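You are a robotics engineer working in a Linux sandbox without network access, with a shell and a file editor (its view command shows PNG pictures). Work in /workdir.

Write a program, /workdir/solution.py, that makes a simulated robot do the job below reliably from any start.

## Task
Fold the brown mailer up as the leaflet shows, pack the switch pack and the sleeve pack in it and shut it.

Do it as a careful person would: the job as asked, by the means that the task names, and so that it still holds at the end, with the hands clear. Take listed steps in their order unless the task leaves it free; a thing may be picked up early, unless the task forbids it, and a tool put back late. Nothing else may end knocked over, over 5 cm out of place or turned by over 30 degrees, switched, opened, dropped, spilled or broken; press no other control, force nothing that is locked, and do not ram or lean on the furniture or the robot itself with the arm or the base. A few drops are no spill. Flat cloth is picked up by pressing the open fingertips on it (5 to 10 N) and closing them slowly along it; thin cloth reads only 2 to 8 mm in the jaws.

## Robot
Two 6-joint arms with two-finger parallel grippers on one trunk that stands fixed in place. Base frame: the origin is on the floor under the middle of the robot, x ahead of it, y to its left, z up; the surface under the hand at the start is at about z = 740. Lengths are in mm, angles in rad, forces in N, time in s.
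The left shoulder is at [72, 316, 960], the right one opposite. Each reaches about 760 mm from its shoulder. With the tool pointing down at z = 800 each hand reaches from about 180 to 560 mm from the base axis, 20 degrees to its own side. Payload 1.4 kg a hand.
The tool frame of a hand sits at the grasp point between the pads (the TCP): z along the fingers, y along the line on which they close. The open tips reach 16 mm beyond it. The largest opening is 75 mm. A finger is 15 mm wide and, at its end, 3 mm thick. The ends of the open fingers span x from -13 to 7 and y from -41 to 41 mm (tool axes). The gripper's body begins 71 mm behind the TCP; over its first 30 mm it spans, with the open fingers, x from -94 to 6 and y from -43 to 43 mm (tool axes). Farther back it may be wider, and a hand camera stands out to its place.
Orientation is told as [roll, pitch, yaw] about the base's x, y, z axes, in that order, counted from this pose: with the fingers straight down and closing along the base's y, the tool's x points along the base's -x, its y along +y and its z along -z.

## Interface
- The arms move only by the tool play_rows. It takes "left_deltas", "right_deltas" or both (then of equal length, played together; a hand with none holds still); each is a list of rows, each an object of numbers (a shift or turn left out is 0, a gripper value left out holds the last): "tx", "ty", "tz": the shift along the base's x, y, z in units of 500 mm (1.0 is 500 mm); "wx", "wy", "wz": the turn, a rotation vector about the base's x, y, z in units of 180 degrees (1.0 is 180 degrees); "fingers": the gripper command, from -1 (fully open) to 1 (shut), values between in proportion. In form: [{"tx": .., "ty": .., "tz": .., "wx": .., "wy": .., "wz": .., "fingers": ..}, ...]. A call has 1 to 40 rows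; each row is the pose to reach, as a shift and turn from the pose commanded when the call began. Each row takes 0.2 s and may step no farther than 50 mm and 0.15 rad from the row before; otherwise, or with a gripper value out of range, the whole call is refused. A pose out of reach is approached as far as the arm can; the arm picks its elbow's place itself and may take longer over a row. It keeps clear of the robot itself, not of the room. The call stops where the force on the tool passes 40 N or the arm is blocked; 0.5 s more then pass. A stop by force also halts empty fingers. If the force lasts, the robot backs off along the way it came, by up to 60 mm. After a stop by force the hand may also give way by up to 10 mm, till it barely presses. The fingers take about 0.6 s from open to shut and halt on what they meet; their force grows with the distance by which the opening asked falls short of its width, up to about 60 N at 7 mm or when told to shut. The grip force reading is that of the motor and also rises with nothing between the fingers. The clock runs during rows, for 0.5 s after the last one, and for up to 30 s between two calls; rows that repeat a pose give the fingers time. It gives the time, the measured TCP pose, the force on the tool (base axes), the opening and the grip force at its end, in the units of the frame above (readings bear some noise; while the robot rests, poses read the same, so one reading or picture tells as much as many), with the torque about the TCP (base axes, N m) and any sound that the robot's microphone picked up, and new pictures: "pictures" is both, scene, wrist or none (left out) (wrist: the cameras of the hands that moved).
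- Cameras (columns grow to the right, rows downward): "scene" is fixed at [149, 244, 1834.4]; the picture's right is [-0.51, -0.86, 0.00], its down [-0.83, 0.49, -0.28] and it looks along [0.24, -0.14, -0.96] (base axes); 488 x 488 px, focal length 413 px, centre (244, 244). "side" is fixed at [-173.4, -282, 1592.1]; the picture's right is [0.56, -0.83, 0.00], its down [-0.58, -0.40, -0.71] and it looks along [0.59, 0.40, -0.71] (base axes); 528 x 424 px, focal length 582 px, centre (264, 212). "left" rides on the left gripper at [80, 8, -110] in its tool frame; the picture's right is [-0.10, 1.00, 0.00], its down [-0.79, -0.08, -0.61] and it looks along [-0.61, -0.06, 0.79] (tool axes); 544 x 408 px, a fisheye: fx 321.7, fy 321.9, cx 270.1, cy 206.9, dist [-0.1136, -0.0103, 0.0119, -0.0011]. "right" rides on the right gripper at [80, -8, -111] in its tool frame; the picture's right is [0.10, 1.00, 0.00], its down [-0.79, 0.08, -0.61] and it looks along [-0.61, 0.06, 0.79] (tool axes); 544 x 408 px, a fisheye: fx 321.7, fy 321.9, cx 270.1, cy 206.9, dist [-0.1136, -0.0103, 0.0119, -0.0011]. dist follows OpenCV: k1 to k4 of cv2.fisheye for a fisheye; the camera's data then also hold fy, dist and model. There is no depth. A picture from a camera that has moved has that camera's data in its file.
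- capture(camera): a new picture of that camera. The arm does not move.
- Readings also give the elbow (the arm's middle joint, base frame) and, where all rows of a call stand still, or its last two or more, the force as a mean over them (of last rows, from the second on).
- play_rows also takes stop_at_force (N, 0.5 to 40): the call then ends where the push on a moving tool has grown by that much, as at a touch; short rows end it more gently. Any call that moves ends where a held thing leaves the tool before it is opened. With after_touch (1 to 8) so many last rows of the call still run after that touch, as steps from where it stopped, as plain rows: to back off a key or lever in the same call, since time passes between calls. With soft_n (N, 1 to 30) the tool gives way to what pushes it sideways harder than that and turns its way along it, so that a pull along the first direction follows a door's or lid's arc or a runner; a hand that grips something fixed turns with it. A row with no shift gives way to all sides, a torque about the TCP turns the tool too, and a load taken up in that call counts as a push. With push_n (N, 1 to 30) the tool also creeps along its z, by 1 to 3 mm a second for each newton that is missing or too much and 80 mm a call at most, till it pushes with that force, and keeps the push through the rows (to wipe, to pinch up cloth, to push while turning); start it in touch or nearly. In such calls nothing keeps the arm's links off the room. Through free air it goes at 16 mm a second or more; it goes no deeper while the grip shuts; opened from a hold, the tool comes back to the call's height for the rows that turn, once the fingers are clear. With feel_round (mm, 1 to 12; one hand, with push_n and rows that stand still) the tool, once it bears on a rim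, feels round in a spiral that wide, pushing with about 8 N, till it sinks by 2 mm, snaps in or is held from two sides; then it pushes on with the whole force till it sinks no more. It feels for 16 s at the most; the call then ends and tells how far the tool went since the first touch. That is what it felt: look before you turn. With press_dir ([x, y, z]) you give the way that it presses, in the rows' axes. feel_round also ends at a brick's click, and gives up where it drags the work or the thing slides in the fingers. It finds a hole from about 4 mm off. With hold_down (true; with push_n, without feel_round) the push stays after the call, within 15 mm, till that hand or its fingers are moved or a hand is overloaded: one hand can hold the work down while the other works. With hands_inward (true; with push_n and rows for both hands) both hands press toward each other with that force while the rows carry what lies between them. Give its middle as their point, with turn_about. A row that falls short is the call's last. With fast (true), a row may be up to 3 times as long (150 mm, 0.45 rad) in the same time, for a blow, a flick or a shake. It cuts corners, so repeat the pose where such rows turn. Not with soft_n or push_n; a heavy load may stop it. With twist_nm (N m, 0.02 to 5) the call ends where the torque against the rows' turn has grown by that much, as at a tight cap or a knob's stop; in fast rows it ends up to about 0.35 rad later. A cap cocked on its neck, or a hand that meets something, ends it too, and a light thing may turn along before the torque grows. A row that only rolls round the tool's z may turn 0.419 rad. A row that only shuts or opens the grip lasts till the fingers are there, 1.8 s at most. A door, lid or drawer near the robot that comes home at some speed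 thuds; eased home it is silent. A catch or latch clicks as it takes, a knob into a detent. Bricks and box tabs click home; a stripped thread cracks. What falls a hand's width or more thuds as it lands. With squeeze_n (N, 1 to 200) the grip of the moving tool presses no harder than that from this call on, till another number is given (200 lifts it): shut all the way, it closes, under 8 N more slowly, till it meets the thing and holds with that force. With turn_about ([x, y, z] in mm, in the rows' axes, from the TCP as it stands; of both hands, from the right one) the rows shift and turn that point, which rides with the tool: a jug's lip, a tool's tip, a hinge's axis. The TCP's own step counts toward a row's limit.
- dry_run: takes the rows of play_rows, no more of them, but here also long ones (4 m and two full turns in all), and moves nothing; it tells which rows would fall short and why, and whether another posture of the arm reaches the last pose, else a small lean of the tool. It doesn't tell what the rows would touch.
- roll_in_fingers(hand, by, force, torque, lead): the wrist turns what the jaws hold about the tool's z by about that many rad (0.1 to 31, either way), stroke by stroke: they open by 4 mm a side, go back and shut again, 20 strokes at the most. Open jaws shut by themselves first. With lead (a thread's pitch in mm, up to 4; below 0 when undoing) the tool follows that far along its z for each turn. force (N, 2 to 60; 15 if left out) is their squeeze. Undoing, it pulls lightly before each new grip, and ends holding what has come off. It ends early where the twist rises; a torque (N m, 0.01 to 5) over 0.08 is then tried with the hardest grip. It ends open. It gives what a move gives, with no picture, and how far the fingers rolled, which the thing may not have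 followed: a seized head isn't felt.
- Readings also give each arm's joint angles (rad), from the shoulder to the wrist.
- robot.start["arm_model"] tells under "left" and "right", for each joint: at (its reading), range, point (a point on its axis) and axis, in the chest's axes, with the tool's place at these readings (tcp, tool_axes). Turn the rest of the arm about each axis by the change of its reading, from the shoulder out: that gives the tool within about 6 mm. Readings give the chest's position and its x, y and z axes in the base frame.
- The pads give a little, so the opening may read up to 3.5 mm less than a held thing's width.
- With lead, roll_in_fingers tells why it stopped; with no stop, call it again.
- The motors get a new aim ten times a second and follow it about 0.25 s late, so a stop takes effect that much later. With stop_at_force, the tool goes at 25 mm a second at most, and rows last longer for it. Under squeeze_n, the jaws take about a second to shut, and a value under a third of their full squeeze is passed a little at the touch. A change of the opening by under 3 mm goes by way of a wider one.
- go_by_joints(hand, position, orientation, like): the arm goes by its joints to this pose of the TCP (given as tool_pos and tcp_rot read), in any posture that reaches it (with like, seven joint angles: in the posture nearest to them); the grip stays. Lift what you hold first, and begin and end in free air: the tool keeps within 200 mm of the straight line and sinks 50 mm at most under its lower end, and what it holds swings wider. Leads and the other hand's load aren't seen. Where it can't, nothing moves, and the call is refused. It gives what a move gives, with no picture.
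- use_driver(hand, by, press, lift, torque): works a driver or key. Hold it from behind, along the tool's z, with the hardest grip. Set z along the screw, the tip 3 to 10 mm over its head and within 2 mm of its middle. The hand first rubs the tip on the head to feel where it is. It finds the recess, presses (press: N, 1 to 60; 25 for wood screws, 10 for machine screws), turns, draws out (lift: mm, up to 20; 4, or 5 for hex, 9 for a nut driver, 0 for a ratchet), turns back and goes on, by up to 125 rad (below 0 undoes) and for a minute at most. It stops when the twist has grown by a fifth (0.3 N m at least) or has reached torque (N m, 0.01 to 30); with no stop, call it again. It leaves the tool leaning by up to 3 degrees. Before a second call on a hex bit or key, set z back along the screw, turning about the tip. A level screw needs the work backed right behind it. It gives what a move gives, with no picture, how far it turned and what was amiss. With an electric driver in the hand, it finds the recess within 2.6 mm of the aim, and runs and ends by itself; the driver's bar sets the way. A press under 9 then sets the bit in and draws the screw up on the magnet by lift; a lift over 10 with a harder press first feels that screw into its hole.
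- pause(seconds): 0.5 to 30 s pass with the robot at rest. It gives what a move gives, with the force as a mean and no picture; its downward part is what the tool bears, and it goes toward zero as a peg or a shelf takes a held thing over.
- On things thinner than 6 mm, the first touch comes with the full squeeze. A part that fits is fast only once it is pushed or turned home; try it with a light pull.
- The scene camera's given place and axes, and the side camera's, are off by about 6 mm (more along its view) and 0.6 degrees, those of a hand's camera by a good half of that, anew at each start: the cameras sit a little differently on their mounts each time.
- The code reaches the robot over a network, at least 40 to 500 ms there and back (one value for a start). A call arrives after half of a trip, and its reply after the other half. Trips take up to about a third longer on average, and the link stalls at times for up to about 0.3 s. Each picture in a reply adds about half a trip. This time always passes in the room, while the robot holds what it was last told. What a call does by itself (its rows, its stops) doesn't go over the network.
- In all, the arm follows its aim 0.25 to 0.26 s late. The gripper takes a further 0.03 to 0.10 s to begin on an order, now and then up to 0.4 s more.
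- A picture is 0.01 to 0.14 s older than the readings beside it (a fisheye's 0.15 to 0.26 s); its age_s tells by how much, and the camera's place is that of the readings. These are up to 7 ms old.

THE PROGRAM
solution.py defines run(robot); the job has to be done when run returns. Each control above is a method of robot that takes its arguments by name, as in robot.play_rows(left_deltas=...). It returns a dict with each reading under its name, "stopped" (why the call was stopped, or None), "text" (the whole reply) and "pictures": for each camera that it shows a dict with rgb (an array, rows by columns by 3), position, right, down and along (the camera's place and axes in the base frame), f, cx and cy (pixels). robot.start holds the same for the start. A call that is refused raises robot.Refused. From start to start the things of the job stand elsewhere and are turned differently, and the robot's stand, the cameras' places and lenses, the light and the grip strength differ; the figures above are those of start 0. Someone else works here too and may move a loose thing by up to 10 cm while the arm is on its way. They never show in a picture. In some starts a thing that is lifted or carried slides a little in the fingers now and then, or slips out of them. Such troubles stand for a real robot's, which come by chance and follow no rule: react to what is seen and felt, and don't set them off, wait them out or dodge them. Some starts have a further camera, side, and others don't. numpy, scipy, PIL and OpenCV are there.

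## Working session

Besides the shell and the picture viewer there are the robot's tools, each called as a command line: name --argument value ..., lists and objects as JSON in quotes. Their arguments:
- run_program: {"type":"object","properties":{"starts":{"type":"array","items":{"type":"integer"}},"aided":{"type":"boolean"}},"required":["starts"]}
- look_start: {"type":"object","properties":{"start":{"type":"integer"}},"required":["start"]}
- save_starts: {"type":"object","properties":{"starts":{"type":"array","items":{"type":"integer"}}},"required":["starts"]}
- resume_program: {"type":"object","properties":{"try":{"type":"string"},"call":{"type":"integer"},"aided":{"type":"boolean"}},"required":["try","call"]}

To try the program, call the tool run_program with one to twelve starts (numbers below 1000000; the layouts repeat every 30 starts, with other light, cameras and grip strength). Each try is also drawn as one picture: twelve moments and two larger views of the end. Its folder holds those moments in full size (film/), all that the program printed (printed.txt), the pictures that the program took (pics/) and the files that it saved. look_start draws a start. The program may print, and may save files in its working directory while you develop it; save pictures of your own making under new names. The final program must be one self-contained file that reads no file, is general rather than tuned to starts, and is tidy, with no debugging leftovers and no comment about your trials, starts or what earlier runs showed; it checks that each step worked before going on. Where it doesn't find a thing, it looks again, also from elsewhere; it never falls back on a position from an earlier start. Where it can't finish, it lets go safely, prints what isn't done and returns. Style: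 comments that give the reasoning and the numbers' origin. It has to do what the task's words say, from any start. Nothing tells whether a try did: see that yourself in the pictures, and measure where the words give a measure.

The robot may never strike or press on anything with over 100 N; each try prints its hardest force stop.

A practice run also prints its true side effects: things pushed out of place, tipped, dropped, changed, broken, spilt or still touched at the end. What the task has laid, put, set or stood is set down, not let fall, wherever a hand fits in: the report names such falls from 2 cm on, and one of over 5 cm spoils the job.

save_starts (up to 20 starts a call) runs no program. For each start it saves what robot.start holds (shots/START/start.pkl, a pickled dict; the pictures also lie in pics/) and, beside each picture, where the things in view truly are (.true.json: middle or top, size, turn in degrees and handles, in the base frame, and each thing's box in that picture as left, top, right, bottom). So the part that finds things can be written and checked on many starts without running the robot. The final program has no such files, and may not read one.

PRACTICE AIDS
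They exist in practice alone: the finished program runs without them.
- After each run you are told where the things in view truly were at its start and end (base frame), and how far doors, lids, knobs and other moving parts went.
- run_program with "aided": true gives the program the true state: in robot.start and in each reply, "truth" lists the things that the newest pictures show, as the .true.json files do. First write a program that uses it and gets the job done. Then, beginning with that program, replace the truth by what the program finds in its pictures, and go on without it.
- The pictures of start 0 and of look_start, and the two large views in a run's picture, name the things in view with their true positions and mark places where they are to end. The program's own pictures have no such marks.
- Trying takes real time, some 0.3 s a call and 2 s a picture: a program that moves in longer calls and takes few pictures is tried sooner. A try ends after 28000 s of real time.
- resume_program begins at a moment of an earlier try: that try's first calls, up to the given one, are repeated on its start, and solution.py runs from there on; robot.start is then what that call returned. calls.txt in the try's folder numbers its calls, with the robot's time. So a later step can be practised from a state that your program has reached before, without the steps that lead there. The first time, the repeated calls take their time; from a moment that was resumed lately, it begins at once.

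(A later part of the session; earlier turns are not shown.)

```bash
cd /workdir; cat src/d_rig.py
```

```text
# ---- Moving

class Trouble(Exception):
    """A step did not work."""


# Boxes round the upper arm, the forearm and the two wrist links: link, lower corner, upper corner.
ARM_BOXES = ((1, (-40, -45, -40), (40, 45, 305)), (2, (-40, -40, 20), (280, 40, 100)),
             (3, (-32, -33, -32), (105, 33, 94)), (4, (-32, -32, -32), (70, 32, 40)))


def lattice(low, high, step=1e9):
    """Points all through a box, its corners at least."""
    axes = [np.linspace(a, b, 2 + int((b - a) / step)) for a, b in zip(low, high)]
    return np.stack(np.meshgrid(*axes, indexing="ij"), -1).reshape(-1, 3)


def arm_solids(links):
    return [apply(links[k], lattice(low, high)) for k, low, high in ARM_BOXES]


def crust(solids):
    """Points on and between the corners of these solids."""
    solids, s = np.array(solids), np.array([0, 0.25, 0.5])[:, None]
    return (solids[:, :, None, None] * s + solids[:, None, :, None] * (1 - s)).reshape(-1, 3)


def mount_gap(links):
    """How far a hand and wrist stay from the beam that carries the arms (up to x = 160, from z = 830 to 900)."""
    p = crust([*apply(links[-1], hand_solids(0)[10:]), *arm_solids(links)[2:]])
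    return np.maximum(p[:, 0] - 160, abs(p[:, 2] - 865) - 35).min()


@functools.lru_cache(None)
def hand_planes(opening):
    planes = [np.unique(ConvexHull(solid).equations.round(4), axis=0) for solid in hand_solids(opening)]
    return np.array([np.resize(p, (10, 4)) for p in planes])


class Arm:
    """One arm: its last readings and the pose that it was last told."""
    load = None     # what it carries: that thing's pose in the tool frame and its half sizes
    task = None     # what it does in touch with something, if anything
    way_out = None  # how it lets go of that: an opening and a shift in the tool's axes
    bound = 525     # how far out to its side any part of it may go; this much it needs to work at all
    doubt = 0.5     # how far a new estimate of the commanded pose is to replace the old one

    def __init__(self, hand, world, start):
        self.hand, self.world = hand, world
        self.sign, self.tag = SIGN[hand], hand[0].upper()
        self.told = read_pose(start, hand)  # the commanded pose, as the robot counts it
        self.lag = np.zeros(6)              # which way each joint last moved, from -1 to 1
        self.trim = np.zeros(6)             # added to the command to take out what the joints still fall short
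        self.force = np.zeros(3)            # the push that is asked for
        self.read(start)
        self.goal = self.now()              # where the tool is truly meant to be

    def read(self, reply):
        self.q = read_joints(reply, self.hand)
        self.opening = reply[self.hand + "_opening"]
        self.felt = np.array(reply[self.hand + "_ft_force"], float)

    def strain(self):
        """How far the joints trail their command."""
        q = joints_for(self.hand, self.told)
        return np.zeros(6) if q is None else q - self.q

    def resync(self):
        """Rows are steps from a commanded pose that no reply tells, and a stop changes it. But a free arm
        trails it only by the friction of its joints, which shows where it is."""
        strain = DRAG * self.lag + SAG * weight_torques(self.hand, chain(self.hand, self.q)) / STIFF
        self.told = between(self.told, chain(self.hand, self.q + strain)[-1], self.doubt)
        self.doubt = max(0.25, self.doubt / (1 + self.doubt))

    def now(self):
        return self.world.tool(self.hand, self.q, self.strain())

    def tip(self):
        return apply(self.now(), TIP)

    def miss(self):
        return self.tip() - apply(self.goal, TIP)

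    def shortfall(self):
        return self.posture(self.goal) - self.posture(self.now())

    def posture(self, T):
        """The true joint angles for a pose at which the arm is or nearly is."""
        q = self.world.true_joints(self.hand, T)
        return self.q + rad(self.world.x[World.AT[self.hand]][:6]) if q is None else q

    def solids(self):
        return list(apply(self.now(), hand_solids(self.opening))) + arm_solids(chain(self.hand, self.q))

    def room(self, T):
        """How far (rad) the joints stay from their ends at this pose; below 0 out of reach."""
        q = self.world.true_joints(self.hand, T)
        if q is None:
            return -1.0
        q = q - rad(self.world.x[World.AT[self.hand]][:6])
        return min((q - LIMITS[:, 0]).min(), (LIMITS[:, 1] - q).min())

    def clearance(self, T, openings, points, table=TABLE):
        """How far the arm at T and its load stay from these points, the table and the robot's own mount."""
        q = self.world.true_joints(self.hand, T)
        if q is None:
            return -99.0
        links = chain(self.hand, q)
        links = T @ inv(links[-1]) @ np.array(links)
        corners = np.array([*apply(T, hand_solids(max(openings))), *arm_solids(links)[:0:-1]])
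        gaps = [corners[..., 2].min() - table, self.bound - (self.sign * corners[..., 1]).max(), mount_gap(links)]
        if gaps[-1] < 60:       # the robot's own check goes by the readings
            gaps.append(mount_gap(chain(self.hand, self.command(T, np.zeros(3)))))
        p = apply(inv(T), points)
        p = p[(abs(p - (7, 0, -92)) < (140, 100, 148)).all(1)]
        for planes in map(hand_planes, openings) if len(p) else ():
            gaps.append((planes[..., :3] @ p.T + planes[..., 3:]).max(1).min())
        high = points[points[:, 2] > TABLE + 50]
        boxes = [(links[k], lower, upper, high) for k, lower, upper in ARM_BOXES[1:] if len(high)]
        if self.load is not None:
            seat, half = self.load
            boxes.append((T @ seat, -half, half, points))
            gaps.append(apply(T @ seat, lattice(-half, half))[:, 2].min() - table)
        for frame, lower, upper, near in boxes:
            p = apply(inv(frame), near)
            gaps.append(np.maximum(lower - p, p - upper).max(1).min())
        return min(gaps)

    def command(self, T, force, lag=0):
        """The joint angles to command so that the tool comes to T and pushes with this force."""
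        q = self.world.true_joints(self.hand, T)
        links = chain(self.hand, q)
        J = jacobian(self.hand, links, apply(T, TIP))
        bend = J @ force / STIFF
        # The robot calls the arm blocked when it trails its command by some 12 cm: push less than that takes.
        bend /= max(1, np.linalg.norm(bend @ J) / 0.1)
        strain = bend + SAG * weight_torques(self.hand, links) / STIFF + DRAG * lag
        return self.world.reading_for(self.hand, q, strain) + strain

    def order(self, T, force):
        """The next row's pose, for the tool to come to T and push with this force."""
        q = self.world.true_joints(self.hand, T)
        if q is None:
            raise Trouble(f"the {self.hand} hand can't reach {T[:3, 3].round()}")
        self.lag = np.clip(self.lag + (q - self.posture(self.goal)) / rad(0.15), -1, 1)
        self.goal, self.force = T, np.array(force, float)
        # The robot won't take a command that lies in its own mount, so there the push is lighter.
        for share in (1, 0.8, 0.6, 0.4, 0.2, 0):
            q = self.command(T, share * self.force, self.lag) + self.trim
            if not self.force.any() or mount_gap(chain(self.hand, q)) > 5:
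                break
        inside = np.clip(q, LIMITS[:, 0] + 0.02, LIMITS[:, 1] - 0.02)
        if abs(inside - q).max() > 0.12:
            raise Trouble(f"the {self.hand} arm can't take the posture {q.round(2)} for {T[:3, 3].round()}")
        return chain(self.hand, inside)[-1]

    def line(self, *stops, speed=80.0):
        """Rows (pose, force, opening) that take the fingertip straight from stop to stop at this speed (mm/s)."""
        rows, A, before = [], self.goal @ pose(None, TIP), self.force
        for stop in stops:
            stop = stop if isinstance(stop, dict) else {"to": stop}
            B = stop["to"] @ pose(None, TIP) if "to" in stop else A
            force = np.array(stop.get("force", (0, 0, 0)), float)
            step = stop.get("speed", speed) * 0.2
            n = int(np.ceil(max(stop.get("rows", 1), np.linalg.norm(B[:3, 3] - A[:3, 3]) / step,
                                np.linalg.norm(rotvec(B[:3, :3] @ A[:3, :3].T)) / 0.11,
                                np.linalg.norm(force - before) / 4)))
            rows += [(between(A, B, k / n) @ pose(None, -TIP), before + (force - before) * k / n, stop.get("open"))
                     for k in range(1, n + 1)]
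            A, before = B, force
        return rows


class Rig:
    """The robot, seen through the calibration."""

    def __init__(self, robot):
        self.robot, self.world = robot, World()
        self.arms = {h: Arm(h, self.world, robot.start) for h in HANDS}
        self.left, self.right = self.arms.values()
        self.fixed = [c for c in ("scene", "side") if c in robot.start["pictures"]]
        self.given_mount = {h: inv(read_pose(robot.start, h)) @ View(h, robot.start["pictures"][h]).given
                            for h in HANDS}
        self.world.mount = dict(self.given_mount)
        self.heard, self.things = "", {}

    def play(self, plans, **options):
        """Play the rows of one arm or of both ({arm: rows}); the shorter plan waits at its end."""
        count = max(len(rows) for rows in plans.values())
        before = {arm: (arm.goal, arm.force, arm.lag) for arm in plans}
        try:
            steps = [{arm: (arm.order(T, force), opening) for arm, plan in plans.items()
                      for T, force, opening in [plan[min(k, len(plan) - 1)]]} for k in range(count)]
        except Trouble:
            for arm in plans:
                arm.goal, arm.force, arm.lag = before[arm]
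            raise
        held = {arm: (arm.told, None) for arm in self.arms.values() if arm not in plans}
        for _ in range(4):
            steps, why = self._play_steps(steps, options)
            if not why:
                return
            # A fingertip that skips on the table trips the force limit for an instant; that drops the
            # commands of both hands. With no load left, the rest of the move is taken up again.
            # So it is when a flap that was only pushed along gets away from the fingers.
            harmless = "limit" in why or "left the tool" in why and all(arm.load is None for arm in plans)
            if not harmless or max(np.linalg.norm(arm.felt) for arm in self.arms.values()) > 25:
                break
            steps = [{**{arm: (arm.told, None) for arm in plans}, **held}] + [{**held, **step} for step in steps]
        for arm in self.arms.values():
            arm.goal, arm.force, arm.lag, arm.trim = arm.now(), np.zeros(3), np.zeros(6), np.zeros(6)
        raise Trouble(why)

    def _play_steps(self, steps, options):
        """Send the commands in calls of 40 rows; gives those that are left after a stop, and its reason."""
        fine, last = [], {arm: arm.told for arm in steps[0]}
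        for step in steps:
            parts = int(np.ceil(max(max(np.linalg.norm(T[:3, 3] - last[a][:3, 3]) / 49, 0.5,
                                        np.linalg.norm(rotvec(T[:3, :3] @ last[a][:3, :3].T)) / 0.147)
                                    for a, (T, _) in step.items())))
            fine += [{a: (between(last[a], T, j / parts), opening) for a, (T, opening) in step.items()}
                     for j in range(1, parts + 1)]
            last = {a: T for a, (T, _) in step.items()}
        for k in range(0, len(fine), 40):
            why = self._send(fine[k:k + 40], options)
            if why:
                row = re.search(r"row (\d+)", why)
                return fine[k + (max(int(row[1]) - 2, 0) if row else 0):], why
        return [], None

    def _send(self, steps, options):
        call = {}
        for arm in steps[0]:
            rows = call[arm.hand + "_deltas"] = []
            for T, opening in (step[arm] for step in steps):
                change = np.r_[(T[:3, 3] - arm.told[:3, 3]) / 500, rotvec(T[:3, :3] @ arm.told[:3, :3].T) / np.pi]
                rows.append(dict(zip(("tx", "ty", "tz", "wx", "wy", "wz"), map(float, change))))
                if opening is not None:
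                    rows[-1]["fingers"] = float(1 - opening / 37.5)
        reply = self.robot.play_rows(**call, **options)
        self.heard += reply["text"]
        why = reply["stopped"] or next((line for line in reply["text"].split("\n") if "out of reach" in line), None)
        for arm in self.arms.values():
            arm.read(reply)
            if reply["stopped"] or why and arm in steps[-1]:
                arm.told, arm.doubt = read_pose(reply, arm.hand), 0.9
            elif arm in steps[-1]:
                arm.told = steps[-1][arm][0]
        return why

    def move(self, arm, *stops, speed=80.0, **options):
        self.play({arm: arm.line(*stops, speed=speed)}, **options)

    def other(self, arm):
        return self.right if arm is self.left else self.left

    def card(self, **angles):
        """Points all over the mailer, folded as it is but for these creases."""
        return np.concatenate([apply(F, SKIN[name]) for name, F in self.world.panels(**angles).items()])

    def obstacles(self, arm):
        """Points on all that this arm must keep off: the mailer, the other things and the other arm."""
        other = np.unique((crust(self.other(arm).solids()) / 8).round(), axis=0) * 8
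        return np.concatenate([self.card(), other, *self.things.values()])

    def route(self, arm, T, opening=None):
        """Rows to T that keep clear of everything: two trees of postures grow from the ends till they meet."""
        if arm.room(T) < -0.05:
            raise Trouble(f"the {arm.hand} hand can't reach {T[:3, 3].round()}")
        points, ends = self.obstacles(arm), [arm.posture(E) for E in (arm.goal, T)]
        widths = {round(arm.opening), round(arm.opening if opening is None else opening)}
        base = T @ inv(chain(arm.hand, ends[1])[-1])
        tight = [(apply(E, TIP), arm.clearance(E, widths, points)) for E in (arm.goal, T)]
        lever = np.array([400, 350, 350, 250, 200, 130])    # about the mm that the hand goes for each rad

        def far(a, b):
            return np.linalg.norm((a - b) * lever, axis=-1)

        def check(q):
            """The pose, its room, and what that lacks of 20 mm (the arm cuts corners), or less near a tight end."""
            P = base @ chain(arm.hand, q)[-1]
            free = arm.clearance(P, widths, points)
            return P, free, min(20, *(g + 0.12 * np.linalg.norm(apply(P, TIP) - p) for p, g in tight)) - free

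        def reach(a, b, slack):
            """The postures on the straight way from a towards b, as far as it is free."""
            way, free = [a], 0
            while far(way[-1], b) > 0.01:
                q = way[-1] + (b - way[-1]) * min(1, np.clip(free - 10, 12, 45) / far(way[-1], b))
                _, free, lack = check(q)
                if lack > slack:
                    break
                way.append(q)
            return way

        def grow(tree, target, slack):
            nearest = int(far(np.array([path[-1] for path in tree]), target).argmin())
            way = reach(tree[nearest][-1], target, slack)
            tree += [tree[nearest] + [q] for q in way[1:]]
            return tree[-1 if len(way) > 1 else nearest]
        trees, dice = [[[q]] for q in ends], np.random.default_rng(0)
        shifts = np.array([(0, 0, 0), (0, 0, 60), (0, 70, 20), (-60, 0, 30), (-30, 60, 120)]) * (1, SIGN[arm.hand], 1)
        first = [self.world.true_joints(arm.hand, pose(None, d) @ E) for d in shifts for E in (arm.goal, T)]
        for k in range(1200):
            slack = min(2 + k / 40, 11)
            target = first[k] if k < len(first) else None
            if target is None:
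                target = (ends[k % 2] + (ends[1 - k % 2] - ends[k % 2]) * dice.random()
                          + dice.normal(0, (0.4, 0.5, 0.5, 0.4, 0.3, 0.3)))
            if k > 1:
                target = np.clip(target, LIMITS[:, 0] + 0.12, LIMITS[:, 1] - 0.12)
            one = grow(trees[k % 2], target, slack)
            other = grow(trees[1 - k % 2], one[-1], slack)
            if far(one[-1], other[-1]) <= 0.01:
                break
        else:
            raise Trouble(f"the {arm.hand} hand finds no clear way to {T[:3, 3].round()}")
        way = (one + other[-2::-1])[::-1 if k % 2 else 1]
        for _ in range(8 * (len(way) - 2)):     # short cuts
            i, j = sorted(dice.integers(0, len(way) - 1, 2))
            a, b = (way[n] + (way[n + 1] - way[n]) * dice.choice(ways) for n, ways in ((i, (0, 0.5)), (j, (0.5, 1))))
            if i < j and far(reach(a, b, slack / 2)[-1], b) <= 0.01:
                way = way[:i + 1] + [a, b] + way[j + 1:]
                way = way[:1] + [q for p, q in zip(way, way[1:]) if far(p, q) > 0.01]
        # 170 mm/s in the open, and half of that where there is little room.
        rows, step = [], 17
        for a, b in zip(way, way[1:]):
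            while far(a, b) > 0.01:
                a = a + (b - a) * min(1, step / far(a, b))
                P, free, _ = check(a)
                rows.append((P, np.zeros(3), opening))
                step = 34 if free > 35 else 17
        return rows or [(T, np.zeros(3), opening)]

    def travel(self, arm, T, opening=None):
        rows = self.route(arm, T, opening)
        if len(rows) < 3 and opening is not None and abs(opening - arm.opening) > 3:
            rows += rows[-1:] * 2
        elif np.allclose(T, arm.goal, atol=0.1):
            return
        arm.trim = np.zeros(6)
        self.play({arm: rows})
        if len(rows) > 5 and arm.load is None:
            arm.resync()

    def settle(self, *arms, within=1.0):
        """Nudge free arms on till their fingertips are where they should be."""
        for _ in range(3):
            off = [arm for arm in arms if np.linalg.norm(arm.miss()) > within]
            if not off:
                break
            for arm in off:
                short = arm.shortfall()
                lag = np.clip(arm.lag + short / rad(0.15), -1, 1)
                arm.trim = np.clip(arm.trim + short * (0.8 - 0.2 * abs(lag - arm.lag)), -0.02, 0.02)
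                arm.lag = lag
            self.play({arm: [(arm.goal, arm.force, None)] for arm in off})

    def wait(self, seconds):
        while seconds > 0:
            self.robot.pause(seconds=min(seconds, 30))
            seconds -= 30

    def view(self, name):
        """A new picture, with the arms masked out."""
        view = View(name, self.robot.capture(camera=name)["pictures"][name])
        if name in HANDS:
            arm = self.arms[name]
            q = joints_for(name, view.given @ inv(self.given_mount[name]))
            arm.q = arm.q if q is None else q
            view.joints, view.strain = arm.q, arm.strain()
        view.T = self.world.camera(view)
        for arm in self.arms.values():
            if arm.hand == name:
                view.hide(self.world.mount[name], hand_solids(arm.opening)[:11], 5)
            else:
                view.hide(view.T, arm.solids(), 6 if name in HANDS else 3)
        return view


def aim(yaw=0.0, lean=0.0, spin=0.0):
    """The tool's axes: spun about the fingers, which then lean so that they point towards `yaw`."""
    return turn(Z, yaw) @ turn(Y, -lean) @ turn(Z, spin) @ DOWN


def hand_at(point, R, at=TIP):
    """The tool pose with these axes that has its point `at` on `point`."""
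    return pose(R, np.array(point, float) - R @ at)


def low_corner(R, opening):
    """The point of the fingertips that meets a level surface first."""
    corners = np.array([(x, y * (opening / 2 + 2), 16) for x in (-5, 6) for y in (1, -1)])
    height = corners @ R[2]
    return corners[height < height.min() + 0.3].mean(0)
```

```bash
cd /workdir; cat src/e_bench.py src/f_setup.py
```

```text
def bench_at(x, y, heading):
    return pose(turn(Z, heading), (x, y, TABLE))


def poses_of(arm, stops):
    stops = [stop if isinstance(stop, dict) else {"to": stop} for stop in stops]
    return [(arm, stop["to"], stop.get("force", np.zeros(3))) for stop in stops if "to" in stop]


class Bench(Rig):
    """Seeing, holding and shifting the mailer. Most poses are given in the bench frame, which goes with the
    mailer: its origin is on the table under the middle of the floor, x points to the lid and y to the left.
    A place of the mailer is that frame's x, y and heading."""
    table = None
    measured = 0    # how many arms are calibrated
    unsure = ()     # the creases that the move under way may leave at any angle
    latched = ""    # the sides, L and R, whose tabs are home

    def bench(self):
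        return bench_at(*self.place())

    def place(self):
        return np.array([self.world["x"], self.world["y"], wrap(self.world["yaw"] + 90)])

    def put(self, point, R, at=TIP):
        return self.bench() @ hand_at(point, R, at)

    def along(self, *vector):
        return self.bench()[:3, :3] @ np.array(vector, float)

    # Seeing

    def track(self):
        """Look from above whether the mailer has been shifted, and follow it if so."""
        w, view = self.world, self.view("scene")
        score, x, y, yaw = find_mailer(view, w, 140, w["yaw"] + np.arange(-48, 49, 3))
        shifted_ = score > find_mailer(view, w, 4, [w["yaw"]])[0] + 0.05
        if shifted_:
            w.expect(x=(x, 6), y=(y, 6), yaw=(yaw, 3))
        if w.spread("yaw") > 2.5:
            w.fit([view])
        return shifted_

    def see(self, moved=1.0, doubt=(), cameras=HANDS, **beliefs):
        """Bring the mailer's place and creases up to date. It may have moved by so many mm; the beliefs say
        what the last move should have left, and the creases in doubt may be at any angle."""
        w = self.world
        held_fast = [part + tag for tag in self.latched for part in ("fear", "bear", "outer", "top", "inner")]
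        w.loosen(moved, **{name: 2.5 for name, F in w.panels().items() if name != "floor" and name not in held_fast
                           and w.spread(name) < 5 and apply(F, OUTLINES[name])[:, 2].max() > TABLE + 10})
        w.expect(**beliefs)
        # A shift seen from above may also be a flap that stands otherwise than believed, so both places are tried.
        priors = [w.saved()]
        if moved > 5 or w.spread("yaw") > 3.5:
            self.track()
            priors.append(w.saved())
        views, results = [self.view(name) for name in cameras], []
        for prior in priors:
            w.restore(prior)
            results.append((self.explain(views, doubt), w.saved(), prior))
        share, fitted, prior = max(results, key=lambda result: result[0])
        w.restore(fitted if share > 0.35 else prior)
        if share <= 0.35:
            raise Trouble("the mailer does not look as it should")
        return share

    def explain(self, views, doubt):
        """Fit the model to these pictures, trying all shapes of the flaps in doubt."""
        w, before = self.world, self.world.saved()
        share = w.fit(views)
        for name in doubt:
            names, angles = SHAPES.get(name, ([name], np.arange(-24, 125, 4.0)[:, None]))
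            angles = np.r_[[[w[n] for n in names]], angles]
            scores = w.scan(views, names, angles, self.table)
            # Each degree from the belief has to be paid for with 3 mm2; an ear that stands out gives 600 and more.
            scores[1:] -= 60 + 3 * abs(angles[1:] - angles[0]).max(1)
            if scores.argmax():
                w.restore(before)
                w.expect(**{n: (angle, 8) for n, angle in zip(names, angles[scores.argmax()])})
                before = w.saved()
                share = w.fit(views)
        return share

    def watch(self, *arms, opening=75, level=False):
        """Free hands go to where their cameras look into the mailer from their side, or level across its top."""
        x, y, height, yaw, lean = (-15, 150, 32, 88, 40) if level else (-25, 180, 170, 75, 26)
        for arm in arms:
            self.release(arm)
            *middle, heading = self.place()
            self.travel(arm, bench_at(*middle, np.clip(heading, -12, 12))
                        @ hand_at((x, arm.sign * y, height), aim(-arm.sign * yaw, lean)), opening)

    def rest(self, *arms):
        for arm in arms:
            self.release(arm)
            self.travel(arm, hand_at((290, arm.sign * 410, 920), aim(arm.sign * 15, 15)), 75)

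    # Taking hold and letting go

    def approach(self, arm, task, target, opening, back=(0, 0, -50)):
        """Bring the hand to `back` (tool axes) short of target(). Unless the other hand holds the mailer,
        someone may shift it meanwhile, and then the hand follows it."""
        self.release(arm)
        for _ in range(3):
            self.travel(arm, target() @ pose(None, back), opening)
            if self.other(arm).task or not self.track():
                break
            self.see(3)
        arm.task, arm.way_out = task, (opening, back)

    def release(self, *arms):
        """Take the force off, open the jaws and draw back the way the hand came."""
        for arm in arms:
            if arm.task:
                (opening, back), arm.task = arm.way_out, None
                ways = [arm.goal @ pose(None, back), shifted(arm.goal, 40 * Z), arm.goal]
                self.move(arm, {}, dict(open=opening, rows=1 + 2 * (abs(opening - arm.opening) > 3)),
                          max(ways, key=lambda T: min(arm.room(T), -0.03)), speed=70, squeeze_n=200)

    def pinch(self, arm, least=0.6):
        """Shut the jaws on card. One thickness reads 1 to 3 mm, since the pads give."""
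        self.move(arm, dict(open=0, rows=5))
        if not least < arm.opening < least + 6:
            raise Trouble(f"the {arm.hand} hand's jaws read {arm.opening} mm on the {arm.task}")

    def press_pose(self, point, R, opening):
        return self.put(point, R, low_corner(R, opening))

    def flap_pose(self, arm):
        return max((self.press_pose((0, arm.sign * 163, 3), aim(-arm.sign * yaw, 35), 75) for yaw in (90, 70, 50, 30)),
                   key=lambda T: min(arm.room(T), 0.3))

    def hold_flap(self, arm):
        """Pin the blank by the flat side flap, with both fingertips so that it can't turn."""
        if arm.task != "side flap":
            self.approach(arm, "side flap", lambda: self.flap_pose(arm), 75, (0, 0, -32))
            self.move(arm, self.flap_pose(arm), dict(force=-18 * Z), speed=40)

    def front_pose(self, arm, angle=None):
        w = self.world
        fold = w.panels(front=w["front"] if angle is None else angle)["front"] @ inv(w.panels(front=90)["front"])
        return fold @ self.put((-56.5, arm.sign * 38, 30), aim(-arm.sign * 90, 42))

    def hold_front(self, arm, angle):
        """Pinch the front wall from above, set it to this angle and press it down."""
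        if arm.task != "front wall":
            self.approach(arm, "front wall", lambda: self.front_pose(arm), 30, (0, 0, -60))
            self.move(arm, self.front_pose(arm), speed=50)
            self.pinch(arm)
        self.move(arm, dict(to=self.front_pose(arm, angle), force=-9 * Z, rows=4))
        self.world.expect(front=(angle, 4))

    def side_pose(self, arm):
        return self.put((-18, arm.sign * 90, 30), aim(0, 37))

    def side_hold(self, arm):
        return [(arm, self.side_pose(arm), -10 * Z)]

    def hold_side(self, arm, force=8):
        """Pinch the finished side wall (10 mm thick) from above and press it down."""
        if arm.task != "side wall":
            self.approach(arm, "side wall", lambda: self.side_pose(arm), 32, (-26, 0, -51))
            self.move(arm, self.side_pose(arm), speed=60)
            self.pinch(arm, 6)
        self.move(arm, dict(force=-force * Z))

    # Shifting the mailer

    def crowding(self, card):
        """A function of the bench frame: what these points of the mailer would lack of 12 mm from other things."""
        card = apply(inv(self.bench()), card[::2])
        tree = cKDTree(np.concatenate([[(0, 0, 0)], *(p for name, p in self.things.items() if name != "leaflet")]))

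        def lack(G):
            points = apply(G, card)
            gaps = self.table.leaflet_gap(points), tree.query(points, distance_upper_bound=12)[0].min()
            return sum(max(0, 12 - gap) for gap in gaps) + max(0, self.table.edge + 75 - G[0, 3])
        return lack

    def bring(self, wish, poses, shapes=(), by=None):
        """The wrists turn little, so each step wants the mailer in a place of its own. Find the place nearest to
        the wish where these hand poses have room, and the mailer too, also in the shapes that it will take;
        then shift it there: with one hand on a finished side wall, else by dragging."""
        B, things = self.bench(), np.concatenate([[(0, 0, 0)], *self.things.values()])
        crowding = self.crowding(np.concatenate([self.card(), *shapes]))

        def lack(place, most=np.inf):
            G = bench_at(*place)
            total = 6 * crowding(G)
            for arm, T, force in poses:
                if total < most:
                    T = G @ inv(B) @ T
                    room, free = arm.room(T), arm.clearance(T, {30}, things, 0)
                    if room > -1 and force.any():
                        free = min(free, mount_gap(chain(arm.hand, arm.command(T, force))))
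                    total += 600 * max(0, 0.06 - room) + 4 * max(0, 10 - free)
            return total
        steps = np.array(list(itertools.product(range(-100, 41, 10), range(-60, 61, 15), range(-12, 13, 3))))
        distances, least, goal = np.linalg.norm(steps * (0.4, 0.5, 2), axis=1), np.inf, None
        for k in distances.argsort():
            if distances[k] >= least:
                break
            cost = distances[k] + lack(wish + steps[k], least - distances[k])
            if cost < least:
                least, goal = cost, wish + steps[k]
        for k in range(16):
            off = goal - self.place()
            if np.hypot(*off[:2]) < 22 and abs(wrap(off[2])) < 5 and lack(self.place()) <= lack(goal) + 20 + 10 * k:
                return
            self.slide(by, goal) if by else self.drag(goal)
        raise Trouble("the mailer can't be brought to where the hands reach it")

    def slide(self, arm, goal):
        """Shift the box by its side wall, with the other hand out of the way of the lid."""
        other = self.other(arm)
        if other.task or abs(wrap(goal[2] - self.place()[2])) > 15:
            self.rest(other)
        self.hold_side(arm, 1)
        B = self.bench()
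        self.move(arm, *[dict(to=between(B, bench_at(*goal), s) @ inv(B) @ arm.goal, force=-Z)
                         for s in np.linspace(0, 1, 7)[1:]], dict(force=-8 * Z))
        self.world.expect(x=(goal[0], 6), y=(goal[1], 6), yaw=(goal[2] - 90, 3))
        self.see(cameras=("scene", arm.hand))

    def next_place(self, goal):
        """Where one stroke is to take the blank: up to 25 degrees and 45 mm on, clear of the other things."""
        now, crowding = self.place(), self.crowding(self.card())

        def middle(place):      # of the whole blank, which turns in the least room about this point
            return apply(bench_at(*place), 44 * X)[:2]
        ahead, turning, options = middle(goal) - middle(now), wrap(goal[2] - now[2]), []
        for share, dx, dy in itertools.product((1, 0.5, 0), (0, -8, -20, -40, -70), (0, -20, 20, -50, 50)):
            step = ahead / max(1, np.linalg.norm(ahead) / 45) + (dx, dy)
            step /= max(1, np.linalg.norm(step) / 45)
            part = share * np.clip(turning, -25, 25)
            place = np.r_[middle(now) + step - middle((0, 0, now[2] + part)), now[2] + part]
            options.append((np.linalg.norm(ahead - step) / 2 + 3 * abs(turning - part)
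                            + 3 * sum(crowding(bench_at(*p)) for p in (place, (now + place) / 2)), tuple(place)))
        return min(options)[1]

    def strokes(self, arm, place):
        """Where this hand can press on flat card, best first, and how far it then goes to take the blank to that place.
        Card grips the table as well as it grips the finger, so it follows by only 0.6 of the stroke."""
        g, F, D, card = arm.sign, self.world.panels(), bench_at(*place) @ inv(self.bench()), self.card()
        raised = card[card[:, 2] > TABLE + 10]
        standing, later = (np.concatenate([[(0, 0, 0)], p, *self.things.values()]) for p in (raised, apply(D, raised)))
        spots = [apply(F[NAMES[panel_at(np.array([s * u, v]))]], (s * u, v, HALF)) for s in (1, -1)
                 for u, v in ((178, 0), (125, 0), (25, 240), (90, 185), (90, -85), (40, 0))]
        for p in sorted(spots, key=lambda p: -g * (p + apply(D, p))[1]):
            way = (apply(D, p) - p) / 0.6
            start = p + Z - way * min(0.2, 20 / (np.linalg.norm(way) + 1))
            bearing = deg(np.arctan2(p[1] - 300 * g, p[0] - 60))
            if p[2] < TABLE + 7 and min(start[0], start[0] + way[0]) > self.table.edge + 20:
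                for R in (aim(-g * 60, 20, g * 10), aim(bearing, 30), aim(bearing, 50), aim(-g * 80, 5, g * 10)):
                    T = hand_at(start, R)
                    if all(arm.room(P) > 0.08 and arm.clearance(P, {0}, near, 0) > 8
                           for P, near in ((T, standing), (shifted(T, 22 * Z), standing), (shifted(T, way), later),
                                           (shifted(T, way) @ pose(None, -60 * Z), later))):
                        yield T, way

    def pair_of_strokes(self, place):
        """The best strokes of the two hands with which the arms stay 5 cm apart."""
        L, R = self.left, self.right

        def apart(left, right):
            a, b = (crust([*apply(T, hand_solids(0)), *arm_solids(chain(arm.hand, arm.posture(T)))])
                    for arm, T in ((L, left), (R, right)))
            return left[1, 3] > right[1, 3] and cKDTree(a).query(b, distance_upper_bound=50)[0].min() > 50
        pairs = itertools.product(*(enumerate(self.strokes(arm, place)) for arm in (L, R)))
        for (_, a), (_, b) in sorted(pairs, key=lambda pair: pair[0][0] + pair[1][0]):
            if apart(a[0], b[0]) and apart(shifted(*a), shifted(*b)):
                return {L: a, R: b}
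        raise Trouble("the hands reach no flat part of the blank")

    def drag(self, goal):
        """One stroke with a shut fingertip of each hand."""
        arms = self.left, self.right
        self.release(*arms)
        place = self.next_place(goal)
        strokes = self.pair_of_strokes(place)
        for arm in sorted(arms, key=lambda arm: -np.linalg.norm(self.other(arm).tip() - strokes[arm][0][:3, 3])):
            self.travel(arm, shifted(strokes[arm][0], 22 * Z), 0)
        if self.track():
            return
        plans = {}
        for arm, (T, way) in strokes.items():
            force = 3.3 * way / (np.linalg.norm(way) + 1) - 5 * Z     # friction is about 0.7
            plans[arm] = arm.line(dict(to=T, speed=35), dict(force=-5 * Z), dict(force=force),
                                  dict(to=shifted(T, way), force=force, rows=10), dict(force=force, rows=2),
                                  dict(force=-3 * Z, rows=2), dict(to=shifted(T, way) @ pose(None, -60 * Z), speed=150))
            arm.task, arm.way_out = "blank", (0, (0, 0, -40))
        self.play(plans)
        self.left.task = self.right.task = None
        self.see(x=(place[0], 12), y=(place[1], 12), yaw=(place[2] - 90, 5))


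class Setup(Bench):
    """Finding the things, and measuring the arms against the flat blank."""

    def stand_back(self, *arms):
        """The arms fold up and swing outwards as far as is safe, where they hide least from the scene camera."""
        for arm in arms:
            self.release(arm)
            poses = [pose(turn(Z, arm.sign * yaw), (60, arm.sign * 300, 975)) @ hand_at(195 * X, aim(0, 8))
                     for yaw in range(80, 0, -10)]
            points = self.obstacles(arm)
            self.travel(arm, max(poses, key=lambda T: min(arm.clearance(T, {75}, points), 20)), 75)

    def note_table(self, view):
        """Furniture may stand beyond the table's ends, so the arms stay within 5 cm of them."""
        self.table = Table(view)
        self.things = {"leaflet": self.table.leaflet, "tray": self.table.tray}
        for arm, end in zip((self.right, self.left), self.table.ends):
            arm.bound = max(arm.bound, min(abs(end), 620) + 50)

    def survey(self):
        w = self.world
        w.expect(x=(430, 15), y=(30, 15))       # only the middle of the search, which covers all that the arms reach
        self.note_table(self.view("scene"))
        self.stand_back(self.left, self.right)
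        for camera in self.fixed:
            view = self.view(camera)
            score, x, y, yaw = find_mailer(view, w, 300, np.arange(-180, 180, 3.0))
            if score > 0.5:
                w.expect(x=(x, 15), y=(y, 15), yaw=(yaw, 4))
                w.fit([view])
                self.overview = [view]
                return self.note_things()
        raise Trouble("the flat mailer is not to be seen")

    def note_things(self):
        """Read the table and the packs from the survey's picture, with the camera's place as it is now known."""
        view = self.overview[0]
        view.T = self.world.camera(view)
        self.note_table(view)
        self.packs = {}
        for name in PACKS:
            self.note_pack(name, find_pack(view, name, (450, 0), 620))

    def note_pack(self, name, T):
        self.packs[name] = T
        self.things.pop(name, None)
        if T is not None:
            half = PACKS[name][0] / 2
            self.things[name] = apply(T, lattice(-half, half, 10))

    def seat_camera(self, arm, view):
        """Find how the hand's camera sits on its mount from where it sees the two open fingertips."""
        mount = self.given_mount[arm.hand]
        tips = finger_tips(view, mount, 75)
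        if tips is None:
            return False
        model = [(5, s * 38.5, 15.5) for s in (1, -1)]
        fit = optimize.least_squares(lambda d: (view.project(mount @ pose(None, d), model) - tips).ravel(), np.zeros(3))
        if abs(fit.fun).max() > 2 or abs(fit.x).max() > 16:
            return False
        self.world.mount[arm.hand] = mount @ pose(None, fit.x)
        return True

    def viewpoint(self, arm, back, height, yaw, lean, spin):
        """A pose over the middle of the blank, leaning more or standing farther back where it must."""
        g, middle, points = arm.sign, apply(self.bench(), 45 * X), self.obstacles(arm)
        away = middle - (60, 300 * g, TABLE)
        bearing = deg(np.arctan2(away[1], away[0]))
        poses = [hand_at(middle - (back + farther) * unit(away) + height * Z, aim(bearing + g * yaw, lean + more, g * spin))
                 for farther in (0, 25, -25, 50, -50, 80, -80, 120) for more in range(0, 31, 6)]
        return next((T for T in poses if arm.room(T) > 0.2 and arm.clearance(T, {75}, points) > 35), arm.goal)

    def calibrate(self, arm):
        """The joints read up to 4 degrees wrong, which is some 3 cm at the fingers. The blank's outline is known,
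        so pictures of it from six postures give these errors, to about half a millimetre at the fingers."""
        w, seated, good = self.world, False, 0
        postures = ((-20, 90, 0, 25, 0), (0, 60, -50, 40, 30), (30, 70, 0, 10, 70), (-40, 60, 0, 45, 0),
                    (20, 60, 45, 35, -50), (60, 50, 0, 0, -75))
        for posture in postures * 2:
            self.travel(arm, self.viewpoint(arm, *posture), 0 if seated else 75)
            self.track()
            view, before = self.view(arm.hand), w.saved()
            seated = seated or self.seat_camera(arm, view)
            if seated and w.fit([view], rounds=12) > 0.7:
                good += 1
            else:
                w.restore(before)
            arm.goal = arm.now()
            if good == len(postures):
                self.measured += 1
                self.note_things()
                return self.rest(arm)
        raise Trouble(f"the {arm.hand} hand's camera does not make out the blank")
```

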